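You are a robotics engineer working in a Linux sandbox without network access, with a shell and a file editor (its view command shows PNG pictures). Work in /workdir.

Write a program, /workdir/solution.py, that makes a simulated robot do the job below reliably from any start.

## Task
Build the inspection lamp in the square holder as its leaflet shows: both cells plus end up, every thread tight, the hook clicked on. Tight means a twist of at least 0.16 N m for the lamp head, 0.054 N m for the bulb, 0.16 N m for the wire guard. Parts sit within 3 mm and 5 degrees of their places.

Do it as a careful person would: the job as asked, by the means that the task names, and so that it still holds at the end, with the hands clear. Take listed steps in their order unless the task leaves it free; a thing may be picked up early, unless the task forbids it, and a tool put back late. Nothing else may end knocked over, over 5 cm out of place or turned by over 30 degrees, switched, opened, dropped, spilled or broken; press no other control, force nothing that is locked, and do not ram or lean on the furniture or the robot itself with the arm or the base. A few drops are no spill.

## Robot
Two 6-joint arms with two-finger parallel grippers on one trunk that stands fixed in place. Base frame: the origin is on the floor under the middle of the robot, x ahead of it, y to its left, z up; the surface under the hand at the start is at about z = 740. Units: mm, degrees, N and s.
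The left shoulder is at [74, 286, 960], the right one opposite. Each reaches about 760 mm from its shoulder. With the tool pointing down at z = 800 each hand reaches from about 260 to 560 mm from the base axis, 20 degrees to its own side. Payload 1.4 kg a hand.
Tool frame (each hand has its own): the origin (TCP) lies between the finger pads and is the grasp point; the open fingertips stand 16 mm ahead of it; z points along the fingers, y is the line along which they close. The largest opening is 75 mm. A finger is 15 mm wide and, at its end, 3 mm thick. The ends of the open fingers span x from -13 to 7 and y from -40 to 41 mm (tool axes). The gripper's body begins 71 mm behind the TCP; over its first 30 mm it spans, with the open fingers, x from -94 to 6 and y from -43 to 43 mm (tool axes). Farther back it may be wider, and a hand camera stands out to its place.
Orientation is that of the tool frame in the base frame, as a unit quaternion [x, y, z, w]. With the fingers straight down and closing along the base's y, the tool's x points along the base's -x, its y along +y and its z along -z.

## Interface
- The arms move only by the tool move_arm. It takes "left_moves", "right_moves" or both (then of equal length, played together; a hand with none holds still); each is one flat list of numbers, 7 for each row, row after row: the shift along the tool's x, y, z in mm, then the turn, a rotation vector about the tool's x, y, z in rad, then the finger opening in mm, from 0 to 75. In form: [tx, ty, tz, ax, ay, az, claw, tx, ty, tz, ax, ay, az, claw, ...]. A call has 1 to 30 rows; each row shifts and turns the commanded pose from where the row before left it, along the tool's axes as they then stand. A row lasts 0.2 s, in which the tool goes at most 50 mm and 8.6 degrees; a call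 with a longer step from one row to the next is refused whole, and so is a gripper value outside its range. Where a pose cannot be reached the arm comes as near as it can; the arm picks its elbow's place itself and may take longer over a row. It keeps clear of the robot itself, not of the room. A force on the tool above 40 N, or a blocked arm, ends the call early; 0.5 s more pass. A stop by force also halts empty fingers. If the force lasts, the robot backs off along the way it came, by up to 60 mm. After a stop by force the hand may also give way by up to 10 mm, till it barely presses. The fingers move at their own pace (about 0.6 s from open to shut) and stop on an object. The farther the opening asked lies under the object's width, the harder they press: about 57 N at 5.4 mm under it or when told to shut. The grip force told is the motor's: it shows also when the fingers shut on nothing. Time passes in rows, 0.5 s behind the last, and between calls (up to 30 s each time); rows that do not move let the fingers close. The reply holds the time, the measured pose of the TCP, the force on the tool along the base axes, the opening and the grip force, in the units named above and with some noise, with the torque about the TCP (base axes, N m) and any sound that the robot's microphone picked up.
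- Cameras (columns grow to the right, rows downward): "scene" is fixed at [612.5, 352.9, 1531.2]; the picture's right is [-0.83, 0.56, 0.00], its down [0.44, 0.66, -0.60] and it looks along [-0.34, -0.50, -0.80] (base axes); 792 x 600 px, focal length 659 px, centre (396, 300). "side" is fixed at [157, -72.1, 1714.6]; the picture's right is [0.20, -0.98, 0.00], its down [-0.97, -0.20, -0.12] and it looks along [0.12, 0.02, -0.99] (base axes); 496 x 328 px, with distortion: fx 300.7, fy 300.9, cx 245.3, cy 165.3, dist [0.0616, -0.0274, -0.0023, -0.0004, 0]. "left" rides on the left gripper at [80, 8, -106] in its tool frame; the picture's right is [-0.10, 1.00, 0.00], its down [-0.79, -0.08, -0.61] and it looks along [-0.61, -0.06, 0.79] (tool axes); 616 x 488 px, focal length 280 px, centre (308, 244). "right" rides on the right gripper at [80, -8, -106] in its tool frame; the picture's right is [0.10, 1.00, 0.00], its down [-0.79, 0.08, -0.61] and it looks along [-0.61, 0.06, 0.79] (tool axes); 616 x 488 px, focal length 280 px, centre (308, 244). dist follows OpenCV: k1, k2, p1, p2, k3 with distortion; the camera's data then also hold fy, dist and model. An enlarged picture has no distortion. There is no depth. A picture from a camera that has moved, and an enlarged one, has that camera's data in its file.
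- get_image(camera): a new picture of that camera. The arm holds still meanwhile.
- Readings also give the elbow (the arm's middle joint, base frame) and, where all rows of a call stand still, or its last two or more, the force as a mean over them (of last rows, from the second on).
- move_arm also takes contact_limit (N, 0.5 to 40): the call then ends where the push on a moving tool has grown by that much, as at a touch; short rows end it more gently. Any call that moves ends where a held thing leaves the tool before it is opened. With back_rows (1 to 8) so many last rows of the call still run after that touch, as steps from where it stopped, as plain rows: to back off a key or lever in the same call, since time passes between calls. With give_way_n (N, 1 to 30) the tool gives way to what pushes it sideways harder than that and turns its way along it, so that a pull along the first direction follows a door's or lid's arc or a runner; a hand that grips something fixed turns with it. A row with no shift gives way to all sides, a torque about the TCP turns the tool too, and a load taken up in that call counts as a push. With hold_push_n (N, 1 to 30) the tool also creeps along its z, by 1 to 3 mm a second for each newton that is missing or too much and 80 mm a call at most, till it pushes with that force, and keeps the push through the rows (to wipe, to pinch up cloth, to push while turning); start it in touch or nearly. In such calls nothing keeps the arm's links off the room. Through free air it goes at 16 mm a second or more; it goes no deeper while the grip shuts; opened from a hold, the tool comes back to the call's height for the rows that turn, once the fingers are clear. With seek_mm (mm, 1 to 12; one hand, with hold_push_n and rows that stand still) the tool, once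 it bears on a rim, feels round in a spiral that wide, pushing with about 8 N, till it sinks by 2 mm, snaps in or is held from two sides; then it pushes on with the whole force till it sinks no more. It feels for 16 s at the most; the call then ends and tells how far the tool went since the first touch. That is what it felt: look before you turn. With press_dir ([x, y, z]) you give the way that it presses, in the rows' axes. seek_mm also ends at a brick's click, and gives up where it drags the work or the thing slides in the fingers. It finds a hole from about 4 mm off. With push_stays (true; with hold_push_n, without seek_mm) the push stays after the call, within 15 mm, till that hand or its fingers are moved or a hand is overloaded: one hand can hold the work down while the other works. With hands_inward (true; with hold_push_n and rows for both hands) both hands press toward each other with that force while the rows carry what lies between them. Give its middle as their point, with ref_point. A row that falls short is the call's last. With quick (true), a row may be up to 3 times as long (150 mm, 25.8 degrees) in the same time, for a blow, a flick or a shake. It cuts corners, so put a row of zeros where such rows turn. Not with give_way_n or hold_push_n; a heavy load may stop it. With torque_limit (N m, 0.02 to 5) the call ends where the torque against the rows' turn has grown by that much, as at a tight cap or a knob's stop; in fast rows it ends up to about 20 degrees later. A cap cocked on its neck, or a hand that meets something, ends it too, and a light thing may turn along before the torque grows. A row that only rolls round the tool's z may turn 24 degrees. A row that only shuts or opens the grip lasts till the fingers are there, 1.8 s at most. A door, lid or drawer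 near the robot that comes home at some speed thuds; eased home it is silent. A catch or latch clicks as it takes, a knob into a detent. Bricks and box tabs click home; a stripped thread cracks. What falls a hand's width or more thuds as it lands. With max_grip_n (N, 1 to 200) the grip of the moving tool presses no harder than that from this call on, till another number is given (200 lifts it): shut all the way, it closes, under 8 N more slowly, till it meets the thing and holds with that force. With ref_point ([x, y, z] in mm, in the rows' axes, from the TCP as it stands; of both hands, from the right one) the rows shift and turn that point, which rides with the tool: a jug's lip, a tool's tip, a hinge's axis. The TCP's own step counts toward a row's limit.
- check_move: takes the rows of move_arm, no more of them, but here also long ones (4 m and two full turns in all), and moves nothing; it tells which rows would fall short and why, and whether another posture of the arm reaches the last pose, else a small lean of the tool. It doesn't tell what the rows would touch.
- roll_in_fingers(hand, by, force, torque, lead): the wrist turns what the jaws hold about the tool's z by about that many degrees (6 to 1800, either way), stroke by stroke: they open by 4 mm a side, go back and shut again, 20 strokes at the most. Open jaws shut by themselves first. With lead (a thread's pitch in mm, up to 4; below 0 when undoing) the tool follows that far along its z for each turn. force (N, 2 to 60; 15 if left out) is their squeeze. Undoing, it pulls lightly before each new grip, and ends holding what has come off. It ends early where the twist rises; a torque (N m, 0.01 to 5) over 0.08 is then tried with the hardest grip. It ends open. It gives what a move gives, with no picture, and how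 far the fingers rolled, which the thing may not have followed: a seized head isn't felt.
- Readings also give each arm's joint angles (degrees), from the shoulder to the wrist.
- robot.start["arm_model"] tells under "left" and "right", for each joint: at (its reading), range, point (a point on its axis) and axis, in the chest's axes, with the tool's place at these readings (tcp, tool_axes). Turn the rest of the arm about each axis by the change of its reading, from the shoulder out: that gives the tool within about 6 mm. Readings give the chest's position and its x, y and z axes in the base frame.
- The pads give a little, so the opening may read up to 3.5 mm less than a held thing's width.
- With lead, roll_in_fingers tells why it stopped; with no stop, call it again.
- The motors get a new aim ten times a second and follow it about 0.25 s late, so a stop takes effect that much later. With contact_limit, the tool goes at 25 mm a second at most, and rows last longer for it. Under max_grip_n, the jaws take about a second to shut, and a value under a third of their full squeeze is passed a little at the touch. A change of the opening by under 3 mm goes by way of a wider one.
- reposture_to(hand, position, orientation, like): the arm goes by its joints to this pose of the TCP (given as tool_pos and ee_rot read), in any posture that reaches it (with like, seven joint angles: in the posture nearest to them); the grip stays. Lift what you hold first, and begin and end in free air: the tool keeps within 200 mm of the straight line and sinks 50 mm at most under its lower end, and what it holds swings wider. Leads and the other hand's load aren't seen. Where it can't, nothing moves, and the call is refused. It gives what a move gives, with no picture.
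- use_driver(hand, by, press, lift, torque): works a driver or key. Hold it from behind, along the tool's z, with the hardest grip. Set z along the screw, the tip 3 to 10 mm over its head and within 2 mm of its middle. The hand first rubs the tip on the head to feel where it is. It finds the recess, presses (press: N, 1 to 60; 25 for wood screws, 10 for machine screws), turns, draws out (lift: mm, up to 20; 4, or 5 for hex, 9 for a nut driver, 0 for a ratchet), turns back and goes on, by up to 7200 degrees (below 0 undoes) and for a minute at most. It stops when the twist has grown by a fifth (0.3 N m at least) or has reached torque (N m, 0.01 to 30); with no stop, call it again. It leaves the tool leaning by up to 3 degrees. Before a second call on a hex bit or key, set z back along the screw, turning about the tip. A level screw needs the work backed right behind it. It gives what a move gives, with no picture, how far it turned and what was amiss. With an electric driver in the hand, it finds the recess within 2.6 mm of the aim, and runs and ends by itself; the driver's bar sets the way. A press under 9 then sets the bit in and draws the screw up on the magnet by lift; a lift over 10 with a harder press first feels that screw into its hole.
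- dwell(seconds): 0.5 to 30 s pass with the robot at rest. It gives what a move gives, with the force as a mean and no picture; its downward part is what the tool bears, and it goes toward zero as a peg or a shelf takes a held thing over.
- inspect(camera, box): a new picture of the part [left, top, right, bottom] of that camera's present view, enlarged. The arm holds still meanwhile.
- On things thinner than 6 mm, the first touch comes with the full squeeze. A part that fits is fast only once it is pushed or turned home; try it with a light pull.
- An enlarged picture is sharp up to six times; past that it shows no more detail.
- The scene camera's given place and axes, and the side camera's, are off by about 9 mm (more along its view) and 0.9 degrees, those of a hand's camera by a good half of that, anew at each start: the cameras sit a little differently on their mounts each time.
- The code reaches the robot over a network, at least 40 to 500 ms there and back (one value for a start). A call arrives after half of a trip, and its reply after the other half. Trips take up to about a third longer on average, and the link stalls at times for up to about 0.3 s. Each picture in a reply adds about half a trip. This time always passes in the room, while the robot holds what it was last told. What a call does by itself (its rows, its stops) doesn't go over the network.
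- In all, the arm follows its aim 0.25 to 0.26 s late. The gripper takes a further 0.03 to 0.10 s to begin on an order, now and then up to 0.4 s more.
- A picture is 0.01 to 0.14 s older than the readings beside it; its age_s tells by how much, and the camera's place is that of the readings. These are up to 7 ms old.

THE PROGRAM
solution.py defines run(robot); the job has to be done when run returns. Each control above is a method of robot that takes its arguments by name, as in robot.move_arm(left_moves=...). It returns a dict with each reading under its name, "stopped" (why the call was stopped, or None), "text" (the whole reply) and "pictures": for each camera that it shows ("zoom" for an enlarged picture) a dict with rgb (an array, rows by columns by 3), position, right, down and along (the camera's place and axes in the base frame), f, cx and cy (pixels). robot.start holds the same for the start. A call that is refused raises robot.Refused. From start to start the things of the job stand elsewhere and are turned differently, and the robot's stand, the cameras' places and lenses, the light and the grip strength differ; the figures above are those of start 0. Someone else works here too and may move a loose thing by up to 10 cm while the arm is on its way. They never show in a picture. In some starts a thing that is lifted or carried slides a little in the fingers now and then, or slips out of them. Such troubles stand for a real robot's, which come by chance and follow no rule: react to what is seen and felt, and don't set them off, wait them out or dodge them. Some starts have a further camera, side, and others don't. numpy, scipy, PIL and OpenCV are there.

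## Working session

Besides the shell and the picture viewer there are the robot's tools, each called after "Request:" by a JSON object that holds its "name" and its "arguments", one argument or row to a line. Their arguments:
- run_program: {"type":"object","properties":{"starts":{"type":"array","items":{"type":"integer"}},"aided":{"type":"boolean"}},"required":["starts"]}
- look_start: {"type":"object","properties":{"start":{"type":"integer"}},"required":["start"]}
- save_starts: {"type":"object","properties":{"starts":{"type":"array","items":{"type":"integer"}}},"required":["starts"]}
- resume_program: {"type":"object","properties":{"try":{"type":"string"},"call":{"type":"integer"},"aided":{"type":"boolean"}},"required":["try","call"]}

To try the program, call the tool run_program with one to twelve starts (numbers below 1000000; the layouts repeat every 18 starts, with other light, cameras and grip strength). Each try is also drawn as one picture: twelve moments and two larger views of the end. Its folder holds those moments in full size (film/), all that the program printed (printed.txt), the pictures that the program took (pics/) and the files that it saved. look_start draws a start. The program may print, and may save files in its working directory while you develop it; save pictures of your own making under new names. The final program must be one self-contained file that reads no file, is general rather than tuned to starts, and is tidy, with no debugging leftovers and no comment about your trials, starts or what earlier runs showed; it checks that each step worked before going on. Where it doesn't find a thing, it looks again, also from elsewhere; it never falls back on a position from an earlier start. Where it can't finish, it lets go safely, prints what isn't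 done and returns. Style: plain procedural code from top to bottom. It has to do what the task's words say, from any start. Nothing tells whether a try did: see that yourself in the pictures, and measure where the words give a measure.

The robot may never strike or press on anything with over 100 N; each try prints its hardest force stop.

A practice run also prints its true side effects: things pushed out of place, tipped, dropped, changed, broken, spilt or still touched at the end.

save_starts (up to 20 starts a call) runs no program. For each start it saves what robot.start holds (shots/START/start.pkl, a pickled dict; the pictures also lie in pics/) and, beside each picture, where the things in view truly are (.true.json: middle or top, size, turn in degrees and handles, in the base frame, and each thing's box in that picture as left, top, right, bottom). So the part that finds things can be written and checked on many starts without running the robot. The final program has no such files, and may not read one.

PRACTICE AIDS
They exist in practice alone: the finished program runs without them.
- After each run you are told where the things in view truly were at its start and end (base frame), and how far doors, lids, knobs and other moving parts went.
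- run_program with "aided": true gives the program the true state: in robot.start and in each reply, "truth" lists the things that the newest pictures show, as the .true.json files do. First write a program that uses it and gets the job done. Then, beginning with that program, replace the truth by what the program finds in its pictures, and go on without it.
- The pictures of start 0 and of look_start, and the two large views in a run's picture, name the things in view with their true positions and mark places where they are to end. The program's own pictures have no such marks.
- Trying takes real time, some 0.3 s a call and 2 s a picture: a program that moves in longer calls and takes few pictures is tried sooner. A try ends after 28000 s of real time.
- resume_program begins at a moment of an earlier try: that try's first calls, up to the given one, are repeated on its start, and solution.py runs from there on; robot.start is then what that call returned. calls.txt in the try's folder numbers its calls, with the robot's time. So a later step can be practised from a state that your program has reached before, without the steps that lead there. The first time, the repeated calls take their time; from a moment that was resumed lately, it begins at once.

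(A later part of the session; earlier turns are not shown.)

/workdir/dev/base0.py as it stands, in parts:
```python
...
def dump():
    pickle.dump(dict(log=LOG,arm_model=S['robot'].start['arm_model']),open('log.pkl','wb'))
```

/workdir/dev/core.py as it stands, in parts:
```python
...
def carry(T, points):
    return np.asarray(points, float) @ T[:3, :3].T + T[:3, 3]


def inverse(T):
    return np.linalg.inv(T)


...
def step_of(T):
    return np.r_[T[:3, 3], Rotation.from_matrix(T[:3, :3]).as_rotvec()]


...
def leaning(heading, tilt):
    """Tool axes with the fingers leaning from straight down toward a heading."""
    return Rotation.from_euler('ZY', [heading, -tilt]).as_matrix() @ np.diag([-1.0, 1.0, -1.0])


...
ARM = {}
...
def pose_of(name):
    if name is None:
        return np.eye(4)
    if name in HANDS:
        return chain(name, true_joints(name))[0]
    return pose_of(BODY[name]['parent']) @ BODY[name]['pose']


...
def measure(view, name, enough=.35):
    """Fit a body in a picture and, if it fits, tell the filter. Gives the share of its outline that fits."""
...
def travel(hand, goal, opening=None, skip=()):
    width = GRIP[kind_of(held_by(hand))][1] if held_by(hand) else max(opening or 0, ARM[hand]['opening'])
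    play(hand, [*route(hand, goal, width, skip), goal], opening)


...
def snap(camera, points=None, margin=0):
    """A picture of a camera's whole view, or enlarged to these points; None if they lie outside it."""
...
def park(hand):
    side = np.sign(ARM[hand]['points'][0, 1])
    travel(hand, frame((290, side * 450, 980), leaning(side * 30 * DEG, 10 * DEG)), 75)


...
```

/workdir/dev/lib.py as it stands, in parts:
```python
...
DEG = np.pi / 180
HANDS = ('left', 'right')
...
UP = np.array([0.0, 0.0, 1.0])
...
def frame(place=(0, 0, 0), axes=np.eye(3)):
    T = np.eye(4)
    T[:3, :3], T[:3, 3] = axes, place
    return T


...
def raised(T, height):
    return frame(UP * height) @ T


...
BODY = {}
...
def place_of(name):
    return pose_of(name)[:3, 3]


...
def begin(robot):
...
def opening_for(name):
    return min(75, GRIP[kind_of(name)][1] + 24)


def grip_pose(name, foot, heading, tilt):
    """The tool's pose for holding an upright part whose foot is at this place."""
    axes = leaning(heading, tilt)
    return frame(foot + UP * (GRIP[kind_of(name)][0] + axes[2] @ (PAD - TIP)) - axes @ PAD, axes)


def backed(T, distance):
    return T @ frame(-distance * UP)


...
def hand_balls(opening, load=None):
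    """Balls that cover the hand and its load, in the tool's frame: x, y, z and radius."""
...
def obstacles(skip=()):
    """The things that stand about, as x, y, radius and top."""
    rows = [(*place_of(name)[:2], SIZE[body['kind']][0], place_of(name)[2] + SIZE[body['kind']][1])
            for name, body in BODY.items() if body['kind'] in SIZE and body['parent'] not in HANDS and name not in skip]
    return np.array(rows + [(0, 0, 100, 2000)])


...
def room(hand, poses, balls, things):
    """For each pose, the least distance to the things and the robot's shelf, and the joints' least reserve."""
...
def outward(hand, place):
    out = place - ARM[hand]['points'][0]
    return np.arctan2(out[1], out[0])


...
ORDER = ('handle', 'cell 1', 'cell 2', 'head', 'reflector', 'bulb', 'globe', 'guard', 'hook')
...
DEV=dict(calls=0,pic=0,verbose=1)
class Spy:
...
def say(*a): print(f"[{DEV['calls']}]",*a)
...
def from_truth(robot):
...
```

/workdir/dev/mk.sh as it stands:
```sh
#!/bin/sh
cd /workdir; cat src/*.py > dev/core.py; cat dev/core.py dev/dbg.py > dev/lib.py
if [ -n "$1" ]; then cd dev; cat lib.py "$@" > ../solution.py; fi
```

View /workdir/pics/a.png

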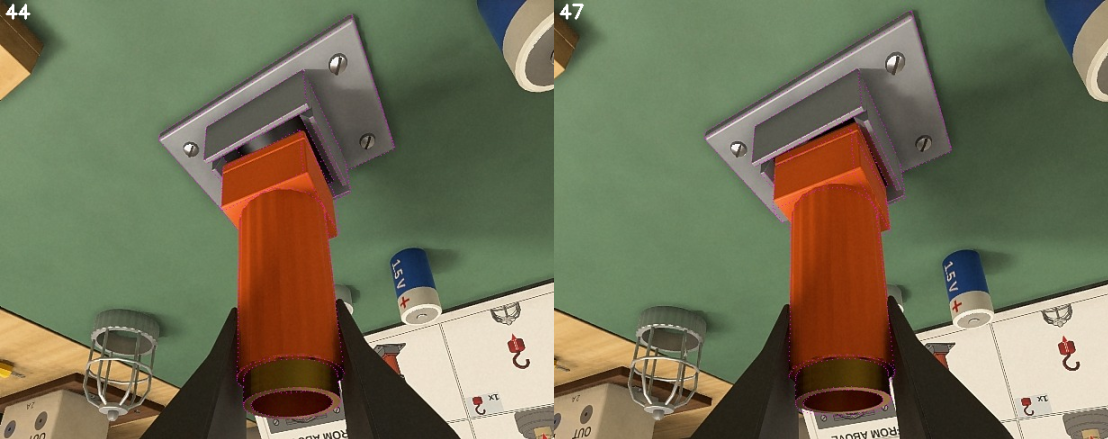

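```bash
cd /workdir/dev; cat > t14.py <<'E'
from lib import *
import sys
class R: pass
def load(s):
    r=R();r.start=pickle.load(open(f'/workdir/shots/{s}/start.pkl','rb'));import json,glob
    seen={}
    for f in glob.glob(f'/workdir/shots/{s}/pics/*.true.json'):
        d=json.load(open(f));d=d if isinstance(d,list) else d.get('things',d)
        for t in d: seen[(t['name'],tuple(t['centre']) if 'centre' in t else 0)]=t
    r.start['truth']=list(seen.values());begin(r);from_truth(r)
if __name__=='__main__':
  for s in range(18):
    load(s);out=[]
    for name in ORDER:
        if name not in BODY: out.append(name+' missing');continue
        p=place_of(name)
        if p[0]<270:
            best=[]
            for hand in HANDS:
                for tilt in range(-10,51,5):
                    hs=outward(hand,p)+np.arange(-130,131,5)*DEG
                    ways=[[T,backed(T,30),backed(T,60),raised(T,25)] for T in [grip_pose(name,p,h,tilt*DEG) for h in hs]]
                    f,r=room(hand,np.array(ways),hand_balls(opening_for(name)),obstacles([name]));f=f.min(1);r=r.min(1)
                    m=np.where(r>3,f,-99);i=m.argmax();best.append((round(m[i]),hand,tilt,round(hs[i]/DEG),round((hs[i]-outward(hand,p))/DEG),round(r[i])))
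            _p=[sorted([b for b in best if b[1]==h])[-1] for h in HANDS]
            sys.stdout.write(f'{s} {name} {p[:2]} {_p}\n')
        BODY[name]['pose']=frame(place_of('holder')-UP*740)
    if out: sys.stdout.write(f'{s} {out}\n')
E
python3 t14.py 2>&1 | tail -30; grep -n "check_move" *.py | head -5 | cut -c1-200
```

```text
0 cell 2 [242. -40.] [(39, 'left', 50, -107, -45, 41), (38, 'right', 5, 75, 20, 43)]
0 globe [ 230. -199.] [(21, 'left', 50, -101, -30, 58), (24, 'right', -5, 66, 35, 37)]
0 hook [ 237. -263.] [(32, 'left', 30, -93, -20, 34), (39, 'right', -10, -73, -85, 24)]
2 cell 2 [198.  49.] [(9, 'left', 50, -136, -75, 5), (8, 'right', -10, 58, -10, 14)]
2 head [222. -28.] [(11, 'left', 30, -164, -100, 3), (3, 'right', 40, 89, 30, 21)]
6 cell 2 [268. 108.] [(55, 'left', 25, -78, -35, 32), (57, 'right', 25, 168, 105, 4)]
7 cell 2 [206.  20.] [(17, 'left', 50, -137, -75, 9), (13, 'right', -10, 60, -5, 18)]
7 hook [ 204. -203.] [(10, 'left', 40, -154, -80, 13), (6, 'right', -10, 74, 40, 33)]
9 handle [ 266. -167.] [(35, 'left', 25, -146, -80, 4), (36, 'right', 0, 8, -25, 34)]
11 cell 2 [251.  -2.] [(63, 'left', 50, -138, -80, 7), (54, 'right', -10, 67, 10, 18)]
11 head [ 269. -120.] [(10, 'left', 25, -144, -80, 30), (7, 'right', 0, 141, 100, 27)]
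13 head [258.  15.] [(13, 'left', 0, -175, -120, 5), (18, 'right', 10, 163, 105, 13)]
13 hook [260. -69.] [(38, 'left', 20, -117, -55, 51), (34, 'right', 40, 79, 30, 19)]
14 globe [ 241. -155.] [(44, 'left', 40, -153, -85, 11), (41, 'right', -10, -66, -105, 30)]
e6.py:22:    print(robot.check_move(right_moves=[0,0,50,0,0,0,40,-600,0,0,0,0,0,40,600,0,0,0,0,0,40,200,0,100,0,0,0,40]))
e8.py:6:        r=robot.check_move(right_moves=[float(x) for a,b in((A,V),(V,W),(W,T)) for x in [*step_of(inverse(a)@b),50]])
```

```bash
cd /workdir/dev; cat > q7.py <<'E'
import traceback
PATCHES=[(x,y) for x in (300,520) for y in (-230,0,230)]
def run(robot):
  try:
    begin(Spy(robot));DEV['verbose']=0;DEV['save']=0;rec=[];rd=[]
    global note_readings,view_of
    _nr=note_readings
    def note_readings(r):
        _nr(r);rec.append(('read',{k:v for k,v in r.items() if k.startswith(('left_','right_'))}))
    def shoot(cam,tag,pts=None,m=0):
        v=snap(cam,pts,m)
        if v: rec.append(('pic',cam,tag,cv2.imencode('.png',v['rgb'])[1],v['f'],v['centre'],DEV.get('truth')))
        return v
    def scan(cam):
        shoot(cam,'whole')
        for x,y in PATCHES:
            shoot(cam,(x,y),np.array([(x+i,y+j,z) for i in(-135,135) for j in(-140,140) for z in(740,800)]))
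    for h in HANDS:
        measure(shoot(h,'fingers',carry(pose_of(h),[(7,-55,-30),(7,55,-30),(7,0,16),(-30,0,-20)]),12),'fingers '+h)
    for h in HANDS: park(h)
    scan('scene')
    for h in HANDS:
        s=1 if h=='left' else -1
        for x,y,z,hd,t in((300,140,970,0,8),(440,110,950,-10,22)):
            travel(h,frame((x,s*y,z),leaning(s*hd*DEG,t*DEG)));scan(h)
        park(h)
    st={k:v for k,v in robot.start.items()}
    pickle.dump((st,rec),open('rec.pkl','wb'))
    if int(abs(robot.start['left_tool_pos'][0])*10)%4==0:
      res=[]
      for h,hs in (('left',(-60,-90,-110,-135,-160)),('right',(60,90,130))):
        for hd in hs:
          for t in (-10,10,30,50):
            def ok(x):
                T=frame((x,30,778),leaning(hd*DEG,t*DEG));A=ARM[h]['aim'];W=raised(T,0);W[0,3]=330;W[2,3]=800
                r=robot.check_move(**{h+'_moves':[float(v) for a,b in((A,W),(W,T)) for v in [*step_of(inverse(a)@b),50]]})
                return 'every row is in reach' in r['text'],T,r['text']
            lo,hi=150,310
            for _ in range(7):
                m=(lo+hi)/2
                if ok(m)[0]: hi=m
                else: lo=m
            _,T,tx=ok(lo);f,r=room(h,T[None],hand_balls(50),obstacles())
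            say(h,hd,t,'x',round(hi),'model free %.0f reserve %.0f'%(f[0],r[0]),tx[:150].replace('\n',' '))
  except Exception: say(traceback.format_exc()[-900:])
E
./mk.sh q7.py
```

```text
(no output)
```

Request:
{"name": "run_program", "arguments": {
  "starts": [18,20,21,22,24,25,26,27,29,30,32,33],
  "aided": true
}}

```text
start 18: the program ran to its end; ended at 36 s after 45 calls; force stops 0; side effects: none; picture: runs/018_start18/film.png
truly, at the start (base frame, mm): lamp handle middle [419.0, 104.0, 794.0], turned 10.0 degrees; dry cell middle [286.0, 190.0, 765.0], turned 165.0 degrees; dry cell middle [242.0, -40.0, 765.0], turned 84.0 degrees; reflector middle [446.0, -193.0, 748.0], turned 178.0 degrees; lamp globe middle [230.0, -199.0, 774.0], turned -81.0 degrees; lamp head middle [357.0, -187.0, 758.0], turned 163.0 degrees; bulb middle [369.0, -62.0, 770.0], turned 43.0 degrees; wire guard middle [445.0, 16.0, 783.0], turned -174.0 degrees; swivel hook middle [237.0, -263.0, 767.0], turned 57.0 degrees; yellow banana plug middle [441.0, -429.0, 747.0], turned 90.0 degrees; yellow patch lead middle [295.0, -507.0, 743.0]; red scrap tray middle [265.0, 300.0, 752.0], turned -87.0 degrees; stripped gear middle [415.0, 315.0, 754.0], turned -90.0 degrees; lamp leaflet middle [659.0, -32.0, 873.0], turned -91.0 degrees; yellow banana plug middle [441.0, -585.0, 747.0], turned 90.0 degrees
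truly, at the end (base frame, mm): lamp handle middle [419.0, 104.0, 794.0], turned 10.0 degrees; dry cell middle [286.0, 190.0, 765.0], turned 165.0 degrees; dry cell middle [242.0, -40.0, 765.0], turned 84.0 degrees; reflector middle [446.0, -193.0, 748.0], turned 178.0 degrees; lamp globe middle [230.0, -199.0, 774.0], turned -81.0 degrees; lamp head middle [357.0, -187.0, 758.0], turned 163.0 degrees; bulb middle [369.0, -62.0, 770.0], turned 43.0 degrees; wire guard middle [445.0, 16.0, 783.0], turned -174.0 degrees; swivel hook middle [237.0, -263.0, 767.0], turned 57.0 degrees; gearbox cover middle [365.0, 480.0, 858.0], turned -90.0 degrees; yellow patch lead middle [295.0, -507.0, 743.0]; red scrap tray middle [265.0, 300.0, 752.0], turned -87.0 degrees; yellow banana plug middle [441.0, -429.0, 747.0], turned 90.0 degrees; yellow banana plug middle [441.0, -585.0, 747.0], turned 90.0 degrees; blue banana plug middle [441.0, -632.0, 747.0], turned 90.0 degrees; gearbox leaflet middle [674.0, 480.0, 873.0], turned -90.0 degrees

start 20: the program ran to its end; ended at 40 s after 45 calls; force stops 0; side effects: none; picture: runs/018_start20/film.png
truly, at the start (base frame, mm): lamp handle middle [512.0, 73.0, 794.0], turned 173.0 degrees; dry cell middle [368.0, 212.0, 765.0], turned -126.0 degrees; dry cell middle [198.0, 49.0, 765.0], turned -1.0 degrees; reflector middle [414.0, 61.0, 748.0], turned 21.0 degrees; lamp globe middle [298.0, -37.0, 774.0], turned -79.0 degrees; lamp head middle [222.0, -28.0, 758.0], turned 168.0 degrees; bulb middle [376.0, -179.0, 765.0], turned -60.0 degrees; wire guard middle [460.0, -126.0, 783.0], turned -45.0 degrees; swivel hook middle [355.0, 92.0, 767.0], turned 71.0 degrees; red scrap tray middle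 [265.0, 300.0, 752.0], turned -87.0 degrees; stripped gear middle [415.0, 315.0, 754.0], turned -90.0 degrees; black thumb nut middle [365.0, 419.0, 876.0], turned -90.0 degrees; gearbox cover middle [365.0, 480.0, 858.0], turned -90.0 degrees; lamp leaflet middle [671.0, -59.0, 873.0], turned -93.0 degrees
truly, at the end (base frame, mm): lamp handle middle [512.0, 73.0, 794.0], turned 173.0 degrees; dry cell middle [368.0, 212.0, 765.0], turned -126.0 degrees; dry cell middle [198.0, 49.0, 765.0], turned -1.0 degrees; reflector middle [414.0, 61.0, 748.0], turned 21.0 degrees; lamp globe middle [298.0, -37.0, 774.0], turned -79.0 degrees; lamp head middle [222.0, -28.0, 758.0], turned 168.0 degrees; bulb middle [376.0, -179.0, 765.0], turned -60.0 degrees; wire guard middle [460.0, -126.0, 783.0], turned -45.0 degrees; swivel hook middle [355.0, 92.0, 767.0], turned 71.0 degrees; black thumb nut middle [365.0, 419.0, 876.0], turned -90.0 degrees; gearbox cover middle [365.0, 480.0, 858.0], turned -90.0 degrees; yellow patch lead middle [295.0, -507.0, 743.0]; red scrap tray middle [265.0, 300.0, 752.0], turned -87.0 degrees; yellow banana plug middle [441.0, -429.0, 747.0], turned 90.0 degrees; stripped gear middle [415.0, 315.0, 754.0], turned -90.0 degrees; yellow banana plug middle [441.0, -585.0, 747.0], turned 90.0 degrees

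start 21: the program ran to its end; ended at 85 s after 301 calls; force stops 0; side effects: none; picture: runs/018_start21/film.png
truly, at the start (base frame, mm): lamp handle middle [616.0, 17.0, 794.0], turned 124.0 degrees; dry cell middle [473.0, 178.0, 765.0], turned 125.0 degrees; dry cell middle [337.0, 282.0, 765.0], turned -18.0 degrees; reflector middle [624.0, -58.0, 748.0], turned -37.0 degrees; lamp globe middle [343.0, -129.0, 774.0], turned 108.0 degrees; lamp head middle [602.0, 229.0, 758.0], turned 12.0 degrees; bulb middle [560.0, 115.0, 765.0], turned -147.0 degrees; wire guard middle [463.0, -116.0, 783.0], turned -123.0 degrees; swivel hook middle [322.0, 167.0, 767.0], turned -174.0 degrees; red scrap tray middle [365.0, 400.0, 752.0], turned -87.0 degrees; black thumb nut middle [465.0, 519.0, 876.0], turned -90.0 degrees; stripped gear middle [515.0, 415.0, 754.0], turned -90.0 degrees; gearbox cover middle [465.0, 580.0, 858.0], turned -90.0 degrees
truly, at the end (base frame, mm): lamp handle middle [616.0, 17.0, 794.0], turned 124.0 degrees; dry cell middle [473.0, 178.0, 765.0], turned 125.0 degrees; dry cell middle [337.0, 282.0, 765.0], turned -18.0 degrees; reflector middle [624.0, -58.0, 748.0], turned -37.0 degrees; lamp globe middle [343.0, -129.0, 774.0], turned 108.0 degrees; lamp head middle [602.0, 229.0, 758.0], turned 12.0 degrees; bulb middle [560.0, 115.0, 765.0], turned -147.0 degrees; wire guard middle [463.0, -116.0, 783.0], turned -123.0 degrees; swivel hook middle [322.0, 167.0, 767.0], turned -174.0 degrees; black thumb nut middle [465.0, 519.0, 876.0], turned -90.0 degrees; red scrap tray middle [365.0, 400.0, 752.0], turned -87.0 degrees; gearbox cover middle [465.0, 580.0, 858.0], turned -90.0 degrees; yellow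 patch lead middle [395.0, -407.0, 743.0]; stripped gear middle [515.0, 415.0, 754.0], turned -90.0 degrees; yellow banana plug middle [541.0, -485.0, 747.0], turned 90.0 degrees; blue banana plug middle [541.0, -532.0, 747.0], turned 90.0 degrees
nt 6 at its end (1 is at the shoulder); short by 250.0 mm and 92.0 degrees; no clear posture reaches t
[45] right 60 -10 x 212 model free 8 reserve 30 right hand would fall short: row 2 (row 2: the arm would meet the robot's body; short by 4.0 mm and 0.0 degrees; no clear posture reaches the last pos
[45] right 60 10 x 221 model free -13 reserve 60 right hand would fall short: row 2 (row 2: the arm would meet the robot's body; short by 5.0 mm and 0.0 degrees; no clear posture reaches the last pos
[45] right 60 30 x 236 model free -12 reserve 46 right hand would fall short: row 2 (row 2: the arm would meet the robot's body; short by 3.0 mm and 0.0 degrees; no clear posture reaches the last pos
[45] right 60 50 x 242 model free -12 reserve 27 right hand would fall short: row 2 (row 2: the arm would meet the robot's body; short by 4.0 mm and 0.0 degrees; no clear posture reaches the last pos
[45] right 90 -10 x 225 model free 19 reserve 31 right hand would fall short: row 2 (row 2: the arm would meet the robot's body; short by 4.0 mm and 0.0 degrees; no clear posture reaches the last pos
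[45] right 90 10 x 228 model free 21 reserve 58 right hand would fall short: row 2 (row 2: the arm would meet the robot's body; short by 3.0 mm and 0.0 degrees; another posture of the arm reaches th
[45] right 90 30 x 226 model free 20 reserve 47 right hand would fall short: row 2 (row 2: the arm would meet the robot's body; short by 4.0 mm and 0.0 degrees; no clear posture reaches the last pos
[45] right 90 50 x 226 model free 19 reserve 30 right hand would fall short: row 2 (row 2: the arm would meet the robot's body; short by 4.0 mm and 0.0 degrees; no clear posture reaches the last pos
[45] right 130 -10 x 274 model free 22 reserve 39 right hand would fall short: row 2 (row 2: the arm would meet the robot's body; short by 4.0 mm and 0.0 degrees; no clear posture reaches the last pos
[45] right 130 10 x 259 model free 21 reserve 49 right hand would fall short: row 2 (row 2: the arm would meet the robot's body; short by 5.0 mm and 0.0 degrees; no clear posture reaches the last pos
[45] right 130 30 x 232 model free 14 reserve 46 right hand would fall short: row 2 (row 2: the arm would meet the robot's body; short by 4.0 mm and 0.0 degrees; no clear posture reaches the last pos
[45] right 130 50 x 210 model free 12 reserve 39 right hand would fall short: row 2 (row 2: the arm would meet the robot's body; short by 4.0 mm and 0.0 degrees; no clear posture reaches the last pos

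start 22: the program ran to its end; ended at 37 s after 45 calls; force stops 0; side effects: none; picture: runs/018_start22/film.png
truly, at the start (base frame, mm): lamp handle middle [505.0, 114.0, 794.0], turned -39.0 degrees; dry cell middle [439.0, 179.0, 765.0], turned 102.0 degrees; dry cell middle [342.0, 167.0, 765.0], turned -22.0 degrees; reflector middle [385.0, 33.0, 748.0], turned 121.0 degrees; lamp globe middle [577.0, 115.0, 774.0], turned -115.0 degrees; lamp head middle [511.0, 205.0, 758.0], turned -2.0 degrees; bulb middle [580.0, -119.0, 765.0], turned -171.0 degrees; wire guard middle [371.0, -201.0, 783.0], turned 2.0 degrees; swivel hook middle [498.0, -125.0, 767.0], turned 55.0 degrees; yellow patch lead middle [445.0, -457.0, 743.0]; red scrap tray middle [415.0, 350.0, 752.0], turned -87.0 degrees; yellow banana plug middle [591.0, -535.0, 747.0], turned 90.0 degrees; yellow banana plug middle [591.0, -379.0, 747.0], turned 90.0 degrees; black thumb nut middle [515.0, 469.0, 876.0], turned -90.0 degrees; blue banana plug middle [591.0, -582.0, 747.0], turned 90.0 degrees; stripped gear middle [565.0, 365.0, 754.0], turned -90.0 degrees
truly, at the end (base frame, mm): lamp handle middle [505.0, 114.0, 794.0], turned -39.0 degrees; dry cell middle [439.0, 179.0, 765.0], turned 102.0 degrees; dry cell middle [342.0, 167.0, 765.0], turned -22.0 degrees; reflector middle [385.0, 33.0, 748.0], turned 121.0 degrees; lamp globe middle [577.0, 115.0, 774.0], turned -115.0 degrees; lamp head middle [511.0, 205.0, 758.0], turned -2.0 degrees; bulb middle [580.0, -119.0, 765.0], turned -171.0 degrees; wire guard middle [371.0, -201.0, 783.0], turned 2.0 degrees; swivel hook middle [498.0, -125.0, 767.0], turned 55.0 degrees; black thumb nut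 middle [515.0, 469.0, 876.0], turned -90.0 degrees; gearbox cover middle [515.0, 530.0, 858.0], turned -90.0 degrees; red scrap tray middle [415.0, 350.0, 752.0], turned -87.0 degrees; yellow patch lead middle [445.0, -457.0, 743.0]; stripped gear middle [565.0, 365.0, 754.0], turned -90.0 degrees; yellow banana plug middle [591.0, -379.0, 747.0], turned 90.0 degrees; yellow banana plug middle [591.0, -535.0, 747.0], turned 90.0 degrees

start 24: the program ran to its end; ended at 142 s after 301 calls; force stops 0; side effects: none; picture: runs/018_start24/film.png
truly, at the start (base frame, mm): lamp handle middle [328.0, -26.0, 794.0], turned -160.0 degrees; dry cell middle [553.0, 98.0, 765.0], turned -24.0 degrees; dry cell middle [268.0, 108.0, 765.0], turned 45.0 degrees; reflector middle [382.0, -193.0, 748.0], turned 151.0 degrees; lamp globe middle [485.0, 71.0, 774.0], turned -111.0 degrees; lamp head middle [373.0, 77.0, 758.0], turned 108.0 degrees; bulb middle [534.0, -188.0, 765.0], turned 56.0 degrees; wire guard middle [498.0, -331.0, 783.0], turned 72.0 degrees; swivel hook middle [343.0, -315.0, 767.0], turned 102.0 degrees; black thumb nut middle [415.0, 369.0, 876.0], turned -90.0 degrees; gearbox cover middle [415.0, 430.0, 858.0], turned -90.0 degrees; red scrap tray middle [315.0, 250.0, 752.0], turned -87.0 degrees; stripped gear middle [465.0, 265.0, 754.0], turned -90.0 degrees; yellow banana plug middle [491.0, -479.0, 747.0], turned 90.0 degrees; lamp leaflet middle [717.0, -92.0, 873.0], turned -86.0 degrees; yellow patch lead middle [345.0, -557.0, 743.0]
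truly, at the end (base frame, mm): lamp handle middle [328.0, -26.0, 794.0], turned -160.0 degrees; dry cell middle [553.0, 98.0, 765.0], turned -24.0 degrees; dry cell middle [268.0, 108.0, 765.0], turned 45.0 degrees; reflector middle [382.0, -193.0, 748.0], turned 151.0 degrees; lamp globe middle [485.0, 71.0, 774.0], turned -111.0 degrees; lamp head middle [373.0, 77.0, 758.0], turned 108.0 degrees; bulb middle [534.0, -188.0, 765.0], turned 56.0 degrees; wire guard middle [498.0, -331.0, 783.0], turned 72.0 degrees; swivel hook middle [343.0, -315.0, 767.0], turned 102.0 degrees; gearbox cover middle [415.0, 430.0, 858.0], turned -90.0 degrees; black thumb nut middle [415.0, 369.0, 876.0], turned -90.0 degrees; yellow patch lead middle [345.0, -557.0, 743.0]; yellow banana plug middle [491.0, -479.0, 747.0], turned 90.0 degrees; red scrap tray middle [315.0, 250.0, 752.0], turned -87.0 degrees; stripped gear middle [465.0, 265.0, 754.0], turned -90.0 degrees; yellow banana plug middle [491.0, -635.0, 747.0], turned 90.0 degrees
int 6 at its end (1 is at the shoulder); short by 250.0 mm and 93.0 degrees; no clear posture reaches t
[45] right 60 -10 x 214 model free 9 reserve 30 right hand would fall short: row 2 (row 2: the arm would meet the robot's body; short by 4.0 mm and 0.0 degrees; no clear posture reaches the last pos
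[45] right 60 10 x 225 model free -9 reserve 59 right hand would fall short: row 2 (row 2: the arm would meet the robot's body; short by 3.0 mm and 0.0 degrees; no clear posture reaches the last pos
[45] right 60 30 x 238 model free -11 reserve 46 right hand would fall short: row 2 (row 2: the arm would meet the robot's body; short by 3.0 mm and 0.0 degrees; no clear posture reaches the last pos
[45] right 60 50 x 244 model free -11 reserve 27 right hand would fall short: row 2 (row 2: the arm would meet the robot's body; short by 4.0 mm and 0.0 degrees; no clear posture reaches the last pos
[45] right 90 -10 x 225 model free 19 reserve 31 right hand would fall short: row 2 (row 2: the arm would meet the robot's body; short by 5.0 mm and 0.0 degrees; no clear posture reaches the last pos
[45] right 90 10 x 226 model free 20 reserve 58 right hand would fall short: row 2 (row 2: the arm would meet the robot's body; short by 3.0 mm and 0.0 degrees; no clear posture reaches the last pos
[45] right 90 30 x 225 model free 19 reserve 47 right hand would fall short: row 2 (row 2: the arm would meet the robot's body; short by 5.0 mm and 0.0 degrees; no clear posture reaches the last pos
[45] right 90 50 x 226 model free 19 reserve 30 right hand would fall short: row 2 (row 2: the arm would meet the robot's body; short by 3.0 mm and 0.0 degrees; no clear posture reaches the last pos
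[45] right 130 -10 x 275 model free 23 reserve 39 right hand would fall short: row 2 (row 2: the arm would meet the robot's body; short by 4.0 mm and 0.0 degrees; no clear posture reaches the last pos
[45] right 130 10 x 261 model free 24 reserve 49 right hand would fall short: row 2 (row 2: the arm would meet the robot's body; short by 3.0 mm and 0.0 degrees; no clear posture reaches the last pos
[45] right 130 30 x 234 model free 15 reserve 46 right hand would fall short: row 2 (row 2: the arm would meet the robot's body; short by 3.0 mm and 0.0 degrees; no clear posture reaches the last pos
[45] right 130 50 x 211 model free 14 reserve 39 right hand would fall short: row 2 (row 2: the arm would meet the robot's body; short by 4.0 mm and 0.0 degrees; no clear posture reaches the last pos

start 25: the program ran to its end; ended at 69 s after 301 calls; force stops 0; side effects: none; picture: runs/018_start25/film.png
truly, at the start (base frame, mm): lamp handle middle [417.0, 110.0, 794.0], turned 83.0 degrees; dry cell middle [336.0, 116.0, 765.0], turned 164.0 degrees; dry cell middle [206.0, 20.0, 765.0], turned 28.0 degrees; reflector middle [518.0, -36.0, 748.0], turned -107.0 degrees; lamp globe middle [483.0, -102.0, 774.0], turned 19.0 degrees; lamp head middle [542.0, 193.0, 758.0], turned 48.0 degrees; bulb middle [374.0, 46.0, 765.0], turned -161.0 degrees; wire guard middle [371.0, -218.0, 783.0], turned -75.0 degrees; swivel hook middle [204.0, -203.0, 767.0], turned 37.0 degrees; red scrap tray middle [265.0, 300.0, 752.0], turned -87.0 degrees; black thumb nut middle [365.0, 419.0, 876.0], turned -90.0 degrees; stripped gear middle [415.0, 315.0, 754.0], turned -90.0 degrees; gearbox cover middle [365.0, 480.0, 858.0], turned -90.0 degrees;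 lamp leaflet middle [652.0, -94.0, 873.0], turned -89.0 degrees; yellow banana plug middle [441.0, -429.0, 747.0], turned 90.0 degrees; yellow patch lead middle [295.0, -507.0, 743.0]
truly, at the end (base frame, mm): lamp handle middle [417.0, 110.0, 794.0], turned 83.0 degrees; dry cell middle [336.0, 116.0, 765.0], turned 164.0 degrees; dry cell middle [206.0, 20.0, 765.0], turned 28.0 degrees; reflector middle [518.0, -36.0, 748.0], turned -107.0 degrees; lamp globe middle [483.0, -102.0, 774.0], turned 19.0 degrees; lamp head middle [542.0, 193.0, 758.0], turned 48.0 degrees; bulb middle [374.0, 46.0, 765.0], turned -161.0 degrees; wire guard middle [371.0, -218.0, 783.0], turned -75.0 degrees; swivel hook middle [204.0, -203.0, 767.0], turned 37.0 degrees; black thumb nut middle [365.0, 419.0, 876.0], turned -90.0 degrees; gearbox cover middle [365.0, 480.0, 858.0], turned -90.0 degrees; yellow patch lead middle [295.0, -507.0, 743.0]; red scrap tray middle [265.0, 300.0, 752.0], turned -87.0 degrees; yellow banana plug middle [441.0, -429.0, 747.0], turned 90.0 degrees; stripped gear middle [415.0, 315.0, 754.0], turned -90.0 degrees; yellow banana plug middle [441.0, -585.0, 747.0], turned 90.0 degrees
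nt 6 at its end (1 is at the shoulder); short by 251.0 mm and 93.0 degrees; no clear posture reaches t
[45] right 60 -10 x 212 model free 8 reserve 30 right hand would fall short: row 2 (row 2: the arm would meet the robot's body; short by 4.0 mm and 0.0 degrees; no clear posture reaches the last pos
[45] right 60 10 x 222 model free -12 reserve 60 right hand would fall short: row 2 (row 2: the arm would meet the robot's body; short by 4.0 mm and 0.0 degrees; no clear posture reaches the last pos
[45] right 60 30 x 236 model free -12 reserve 46 right hand would fall short: row 2 (row 2: the arm would meet the robot's body; short by 3.0 mm and 0.0 degrees; no clear posture reaches the last pos
[45] right 60 50 x 242 model free -12 reserve 27 right hand would fall short: row 2 (row 2: the arm would meet the robot's body; short by 4.0 mm and 0.0 degrees; no clear posture reaches the last pos
[45] right 90 -10 x 226 model free 20 reserve 31 right hand would fall short: row 2 (row 2: the arm would meet the robot's body; short by 4.0 mm and 0.0 degrees; no clear posture reaches the last pos
[45] right 90 10 x 228 model free 21 reserve 58 right hand would fall short: row 2 (row 2: the arm would meet the robot's body; short by 3.0 mm and 0.0 degrees; no clear posture reaches the last pos
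[45] right 90 30 x 226 model free 20 reserve 47 right hand would fall short: row 2 (row 2: the arm would meet the robot's body; short by 4.0 mm and 0.0 degrees; no clear posture reaches the last pos
[45] right 90 50 x 226 model free 19 reserve 30 right hand would fall short: row 2 (row 2: the arm would meet the robot's body; short by 4.0 mm and 0.0 degrees; no clear posture reaches the last pos
[45] right 130 -10 x 274 model free 22 reserve 39 right hand would fall short: row 2 (row 2: the arm would meet the robot's body; short by 4.0 mm and 0.0 degrees; no clear posture reaches the last pos
[45] right 130 10 x 259 model free 21 reserve 49 right hand would fall short: row 2 (row 2: the arm would meet the robot's body; short by 5.0 mm and 0.0 degrees; no clear posture reaches the last pos
[45] right 130 30 x 232 model free 14 reserve 46 right hand would fall short: row 2 (row 2: the arm would meet the robot's body; short by 4.0 mm and 0.0 degrees; no clear posture reaches the last pos
[45] right 130 50 x 211 model free 14 reserve 39 right hand would fall short: row 2 (row 2: the arm would meet the robot's body; short by 4.0 mm and 0.0 degrees; no clear posture reaches the last pos

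start 26: the program ran to its end; ended at 85 s after 301 calls; force stops 0; side effects: none; picture: runs/018_start26/film.png
truly, at the start (base frame, mm): lamp handle middle [608.0, 22.0, 794.0], turned 121.0 degrees; dry cell middle [576.0, 301.0, 765.0], turned 142.0 degrees; dry cell middle [392.0, 151.0, 765.0], turned -137.0 degrees; reflector middle [388.0, 251.0, 748.0], turned 9.0 degrees; lamp globe middle [551.0, -67.0, 774.0], turned 129.0 degrees; lamp head middle [614.0, 115.0, 758.0], turned 149.0 degrees; bulb middle [515.0, 100.0, 770.0], turned 75.0 degrees; wire guard middle [465.0, -70.0, 783.0], turned 72.0 degrees; swivel hook middle [390.0, -105.0, 767.0], turned 133.0 degrees; red scrap tray middle [415.0, 450.0, 752.0], turned -87.0 degrees; black thumb nut middle [515.0, 569.0, 876.0], turned -90.0 degrees; gearbox cover middle [515.0, 630.0, 858.0], turned -90.0 degrees; yellow patch lead middle [445.0, -357.0, 743.0]; yellow banana plug middle [591.0, -279.0, 747.0], turned 90.0 degrees; stripped gear middle [565.0, 465.0, 754.0], turned -90.0 degrees
truly, at the end (base frame, mm): lamp handle middle [608.0, 22.0, 794.0], turned 121.0 degrees; dry cell middle [576.0, 301.0, 765.0], turned 142.0 degrees; dry cell middle [392.0, 151.0, 765.0], turned -137.0 degrees; reflector middle [388.0, 251.0, 748.0], turned 9.0 degrees; lamp globe middle [551.0, -67.0, 774.0], turned 129.0 degrees; lamp head middle [614.0, 115.0, 758.0], turned 149.0 degrees; bulb middle [515.0, 100.0, 770.0], turned 75.0 degrees; wire guard middle [465.0, -70.0, 783.0], turned 72.0 degrees; swivel hook middle [390.0, -105.0, 767.0], turned 133.0 degrees; red scrap tray middle [415.0, 450.0, 752.0], turned -87.0 degrees; black thumb nut middle [515.0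, 569.0, 876.0], turned -90.0 degrees; yellow patch lead middle [445.0, -357.0, 743.0]; gearbox cover middle [515.0, 630.0, 858.0], turned -90.0 degrees; stripped gear middle [565.0, 465.0, 754.0], turned -90.0 degrees; yellow banana plug middle [591.0, -435.0, 747.0], turned 90.0 degrees; blue banana plug middle [591.0, -482.0, 747.0], turned 90.0 degrees
nt 6 at its end (1 is at the shoulder); short by 250.0 mm and 93.0 degrees; no clear posture reaches t
[45] right 60 -10 x 212 model free 8 reserve 30 right hand would fall short: row 2 (row 2: the arm would meet the robot's body; short by 4.0 mm and 0.0 degrees; no clear posture reaches the last pos
[45] right 60 10 x 224 model free -10 reserve 60 right hand would fall short: row 2 (row 2: the arm would meet the robot's body; short by 3.0 mm and 0.0 degrees; no clear posture reaches the last pos
[45] right 60 30 x 238 model free -11 reserve 46 right hand would fall short: row 2 (row 2: the arm would meet the robot's body; short by 3.0 mm and 0.0 degrees; no clear posture reaches the last pos
[45] right 60 50 x 244 model free -11 reserve 27 right hand would fall short: row 2 (row 2: the arm would meet the robot's body; short by 4.0 mm and 0.0 degrees; no clear posture reaches the last pos
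[45] right 90 -10 x 225 model free 19 reserve 31 right hand would fall short: row 2 (row 2: the arm would meet the robot's body; short by 3.0 mm and 0.0 degrees; no clear posture reaches the last pos
[45] right 90 10 x 226 model free 20 reserve 59 right hand would fall short: row 2 (row 2: the arm would meet the robot's body; short by 3.0 mm and 0.0 degrees; no clear posture reaches the last pos
[45] right 90 30 x 225 model free 19 reserve 47 right hand would fall short: row 2 (row 2: the arm would meet the robot's body; short by 5.0 mm and 0.0 degrees; no clear posture reaches the last pos
[45] right 90 50 x 226 model free 19 reserve 30 right hand would fall short: row 2 (row 2: the arm would meet the robot's body; short by 3.0 mm and 0.0 degrees; no clear posture reaches the last pos
[45] right 130 -10 x 275 model free 23 reserve 39 right hand would fall short: row 2 (row 2: the arm would meet the robot's body; short by 4.0 mm and 0.0 degrees; no clear posture reaches the last pos
[45] right 130 10 x 261 model free 24 reserve 49 right hand would fall short: row 2 (row 2: the arm would meet the robot's body; short by 3.0 mm and 0.0 degrees; no clear posture reaches the last pos
[45] right 130 30 x 234 model free 15 reserve 46 right hand would fall short: row 2 (row 2: the arm would meet the robot's body; short by 3.0 mm and 0.0 degrees; no clear posture reaches the last pos
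[45] right 130 50 x 211 model free 14 reserve 39 right hand would fall short: row 2 (row 2: the arm would meet the robot's body; short by 4.0 mm and 0.0 degrees; no clear posture reaches the last pos

start 27: the program ran to its end; ended at 73 s after 301 calls; force stops 0; side effects: none; picture: runs/018_start27/film.png
truly, at the start (base frame, mm): lamp handle middle [266.0, -167.0, 794.0], turned 120.0 degrees; dry cell middle [427.0, 319.0, 765.0], turned 114.0 degrees; dry cell middle [411.0, 148.0, 765.0], turned -94.0 degrees; reflector middle [360.0, 187.0, 748.0], turned 93.0 degrees; lamp globe middle [488.0, -53.0, 774.0], turned 54.0 degrees; lamp head middle [362.0, -63.0, 758.0], turned -63.0 degrees; bulb middle [333.0, 52.0, 765.0], turned -117.0 degrees; wire guard middle [356.0, -165.0, 783.0], turned -171.0 degrees; swivel hook middle [510.0, 27.0, 767.0], turned 115.0 degrees; yellow patch lead middle [345.0, -407.0, 743.0]; red scrap tray middle [315.0, 400.0, 752.0], turned -87.0 degrees; yellow banana plug middle [491.0, -485.0, 747.0], turned 90.0 degrees; blue banana plug middle [491.0, -532.0, 747.0], turned 90.0 degrees; yellow banana plug middle [491.0, -329.0, 747.0], turned 90.0 degrees; stripped gear middle [465.0, 415.0, 754.0], turned -90.0 degrees; lamp leaflet middle [682.0, 121.0, 873.0], turned -102.0 degrees
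truly, at the end (base frame, mm): lamp handle middle [266.0, -167.0, 794.0], turned 120.0 degrees; dry cell middle [427.0, 319.0, 765.0], turned 114.0 degrees; dry cell middle [411.0, 148.0, 765.0], turned -94.0 degrees; reflector middle [360.0, 187.0, 748.0], turned 93.0 degrees; lamp globe middle [488.0, -53.0, 774.0], turned 54.0 degrees; lamp head middle [362.0, -63.0, 758.0], turned -63.0 degrees; bulb middle [333.0, 52.0, 765.0], turned -117.0 degrees; wire guard middle [356.0, -165.0, 783.0], turned -171.0 degrees; swivel hook middle [510.0, 27.0, 767.0], turned 115.0 degrees; black thumb nut middle [415.0, 519.0, 876.0], turned -90.0 degrees; gearbox cover middle [415.0, 580.0, 858.0], turned -90.0 degrees; red scrap tray middle [315.0, 400.0, 752.0], turned -87.0 degrees; yellow patch lead middle [345.0, -407.0, 743.0]; stripped gear middle [465.0, 415.0, 754.0], turned -90.0 degrees; yellow banana plug middle [491.0, -485.0, 747.0], turned 90.0 degrees; blue banana plug middle [491.0, -532.0, 747.0], turned 90.0 degrees
nt 6 at its end (1 is at the shoulder); short by 250.0 mm and 93.0 degrees; no clear posture reaches t
[45] right 60 -10 x 214 model free 9 reserve 30 right hand would fall short: row 2 (row 2: the arm would meet the robot's body; short by 4.0 mm and 0.0 degrees; no clear posture reaches the last pos
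[45] right 60 10 x 224 model free -10 reserve 60 right hand would fall short: row 2 (row 2: the arm would meet the robot's body; short by 3.0 mm and 0.0 degrees; no clear posture reaches the last pos
[45] right 60 30 x 236 model free -12 reserve 46 right hand would fall short: row 2 (row 2: the arm would meet the robot's body; short by 3.0 mm and 0.0 degrees; no clear posture reaches the last pos
[45] right 60 50 x 242 model free -12 reserve 27 right hand would fall short: row 2 (row 2: the arm would meet the robot's body; short by 4.0 mm and 0.0 degrees; no clear posture reaches the last pos
[45] right 90 -10 x 225 model free 19 reserve 31 right hand would fall short: row 2 (row 2: the arm would meet the robot's body; short by 5.0 mm and 0.0 degrees; no clear posture reaches the last pos
[45] right 90 10 x 226 model free 20 reserve 59 right hand would fall short: row 2 (row 2: the arm would meet the robot's body; short by 3.0 mm and 0.0 degrees; no clear posture reaches the last pos
[45] right 90 30 x 225 model free 19 reserve 47 right hand would fall short: row 2 (row 2: the arm would meet the robot's body; short by 5.0 mm and 0.0 degrees; no clear posture reaches the last pos
[45] right 90 50 x 226 model free 19 reserve 30 right hand would fall short: row 2 (row 2: the arm would meet the robot's body; short by 3.0 mm and 0.0 degrees; no clear posture reaches the last pos
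[45] right 130 -10 x 275 model free 23 reserve 39 right hand would fall short: row 2 (row 2: the arm would meet the robot's body; short by 4.0 mm and 0.0 degrees; no clear posture reaches the last pos
[45] right 130 10 x 261 model free 24 reserve 49 right hand would fall short: row 2 (row 2: the arm would meet the robot's body; short by 3.0 mm and 0.0 degrees; no clear posture reaches the last pos
[45] right 130 30 x 234 model free 15 reserve 46 right hand would fall short: row 2 (row 2: the arm would meet the robot's body; short by 3.0 mm and 0.0 degrees; no clear posture reaches the last pos
[45] right 130 50 x 211 model free 14 reserve 39 right hand would fall short: row 2 (row 2: the arm would meet the robot's body; short by 4.0 mm and 0.0 degrees; no clear posture reaches the last pos

start 29: the program ran to its end; ended at 40 s after 45 calls; force stops 0; side effects: none; picture: runs/018_start29/film.png
truly, at the start (base frame, mm): lamp handle middle [344.0, 50.0, 794.0], turned 81.0 degrees; dry cell middle [398.0, 116.0, 765.0], turned 122.0 degrees; dry cell middle [251.0, -2.0, 765.0], turned -85.0 degrees; reflector middle [507.0, -106.0, 748.0], turned -143.0 degrees; lamp globe middle [462.0, -204.0, 774.0], turned -56.0 degrees; lamp head middle [269.0, -120.0, 758.0], turned 99.0 degrees; bulb middle [434.0, -5.0, 765.0], turned -90.0 degrees; wire guard middle [465.0, -307.0, 783.0], turned -47.0 degrees; swivel hook middle [371.0, -193.0, 767.0], turned -63.0 degrees; black thumb nut middle [365.0, 369.0, 876.0], turned -90.0 degrees; gearbox cover middle [365.0, 430.0, 858.0], turned -90.0 degrees; red scrap tray middle [265.0, 250.0, 752.0], turned -87.0 degrees; stripped gear middle [415.0, 265.0, 754.0], turned -90.0 degrees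; yellow banana plug middle [441.0, -479.0, 747.0], turned 90.0 degrees; yellow patch lead middle [295.0, -557.0, 743.0]; gearbox leaflet middle [674.0, 430.0, 873.0], turned -90.0 degrees
truly, at the end (base frame, mm): lamp handle middle [344.0, 50.0, 794.0], turned 81.0 degrees; dry cell middle [398.0, 116.0, 765.0], turned 122.0 degrees; dry cell middle [251.0, -2.0, 765.0], turned -85.0 degrees; reflector middle [507.0, -106.0, 748.0], turned -143.0 degrees; lamp globe middle [462.0, -204.0, 774.0], turned -56.0 degrees; lamp head middle [269.0, -120.0, 758.0], turned 99.0 degrees; bulb middle [434.0, -5.0, 765.0], turned -90.0 degrees; wire guard middle [465.0, -307.0, 783.0], turned -47.0 degrees; swivel hook middle [371.0, -193.0, 767.0], turned -63.0 degrees; gearbox cover middle [365.0, 430.0, 858.0], turned -90.0 degrees; black thumb nut middle [365.0, 369.0, 876.0], turned -90.0 degrees; yellow patch lead middle [295.0, -557.0, 743.0]; yellow banana plug middle [441.0, -479.0, 747.0], turned 90.0 degrees; red scrap tray middle [265.0, 250.0, 752.0], turned -87.0 degrees; yellow banana plug middle [441.0, -635.0, 747.0], turned 90.0 degrees; stripped gear middle [415.0, 265.0, 754.0], turned -90.0 degrees

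start 30: the program ran to its end; ended at 108 s after 301 calls; force stops 0; side effects: none; picture: runs/018_start30/film.png
truly, at the start (base frame, mm): lamp handle middle [429.0, 165.0, 794.0], turned -54.0 degrees; dry cell middle [461.0, 327.0, 765.0], turned 108.0 degrees; dry cell middle [364.0, 10.0, 765.0], turned -5.0 degrees; reflector middle [605.0, 6.0, 748.0], turned 179.0 degrees; lamp globe middle [573.0, -72.0, 774.0], turned 41.0 degrees; lamp head middle [587.0, 245.0, 758.0], turned 127.0 degrees; bulb middle [422.0, 229.0, 765.0], turned -72.0 degrees; wire guard middle [532.0, -169.0, 783.0], turned 164.0 degrees; swivel hook middle [432.0, -109.0, 767.0], turned -75.0 degrees; yellow patch lead middle [395.0, -407.0, 743.0]; black thumb nut middle [465.0, 519.0, 876.0], turned -90.0 degrees; gearbox cover middle [465.0, 580.0, 858.0], turned -90.0 degrees; red scrap tray middle [365.0, 400.0, 752.0], turned -87.0 degrees; yellow banana plug middle [541.0, -485.0, 747.0], turned 90.0 degrees; blue banana plug middle [541.0, -532.0, 747.0], turned 90.0 degrees; yellow banana plug middle [541.0, -329.0, 747.0], turned 90.0 degrees
truly, at the end (base frame, mm): lamp handle middle [429.0, 165.0, 794.0], turned -54.0 degrees; dry cell middle [461.0, 327.0, 765.0], turned 108.0 degrees; dry cell middle [364.0, 10.0, 765.0], turned -5.0 degrees; reflector middle [605.0, 6.0, 748.0], turned 179.0 degrees; lamp globe middle [573.0, -72.0, 774.0], turned 41.0 degrees; lamp head middle [587.0, 245.0, 758.0], turned 127.0 degrees; bulb middle [422.0, 229.0, 765.0], turned -72.0 degrees; wire guard middle [532.0, -169.0, 783.0], turned 164.0 degrees; swivel hook middle [432.0, -109.0, 767.0], turned -75.0 degrees; black thumb nut middle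 [465.0, 519.0, 876.0], turned -90.0 degrees; gearbox cover middle [465.0, 580.0, 858.0], turned -90.0 degrees; red scrap tray middle [365.0, 400.0, 752.0], turned -87.0 degrees; yellow patch lead middle [395.0, -407.0, 743.0]; stripped gear middle [515.0, 415.0, 754.0], turned -90.0 degrees; yellow banana plug middle [541.0, -485.0, 747.0], turned 90.0 degrees; blue banana plug middle [541.0, -532.0, 747.0], turned 90.0 degrees
nt 6 at its end (1 is at the shoulder); short by 251.0 mm and 93.0 degrees; no clear posture reaches t
[45] right 60 -10 x 214 model free 9 reserve 30 right hand would fall short: row 2 (row 2: the arm would meet the robot's body; short by 4.0 mm and 0.0 degrees; no clear posture reaches the last pos
[45] right 60 10 x 224 model free -10 reserve 60 right hand would fall short: row 2 (row 2: the arm would meet the robot's body; short by 4.0 mm and 0.0 degrees; no clear posture reaches the last pos
[45] right 60 30 x 238 model free -11 reserve 46 right hand would fall short: row 2 (row 2: the arm would meet the robot's body; short by 3.0 mm and 0.0 degrees; no clear posture reaches the last pos
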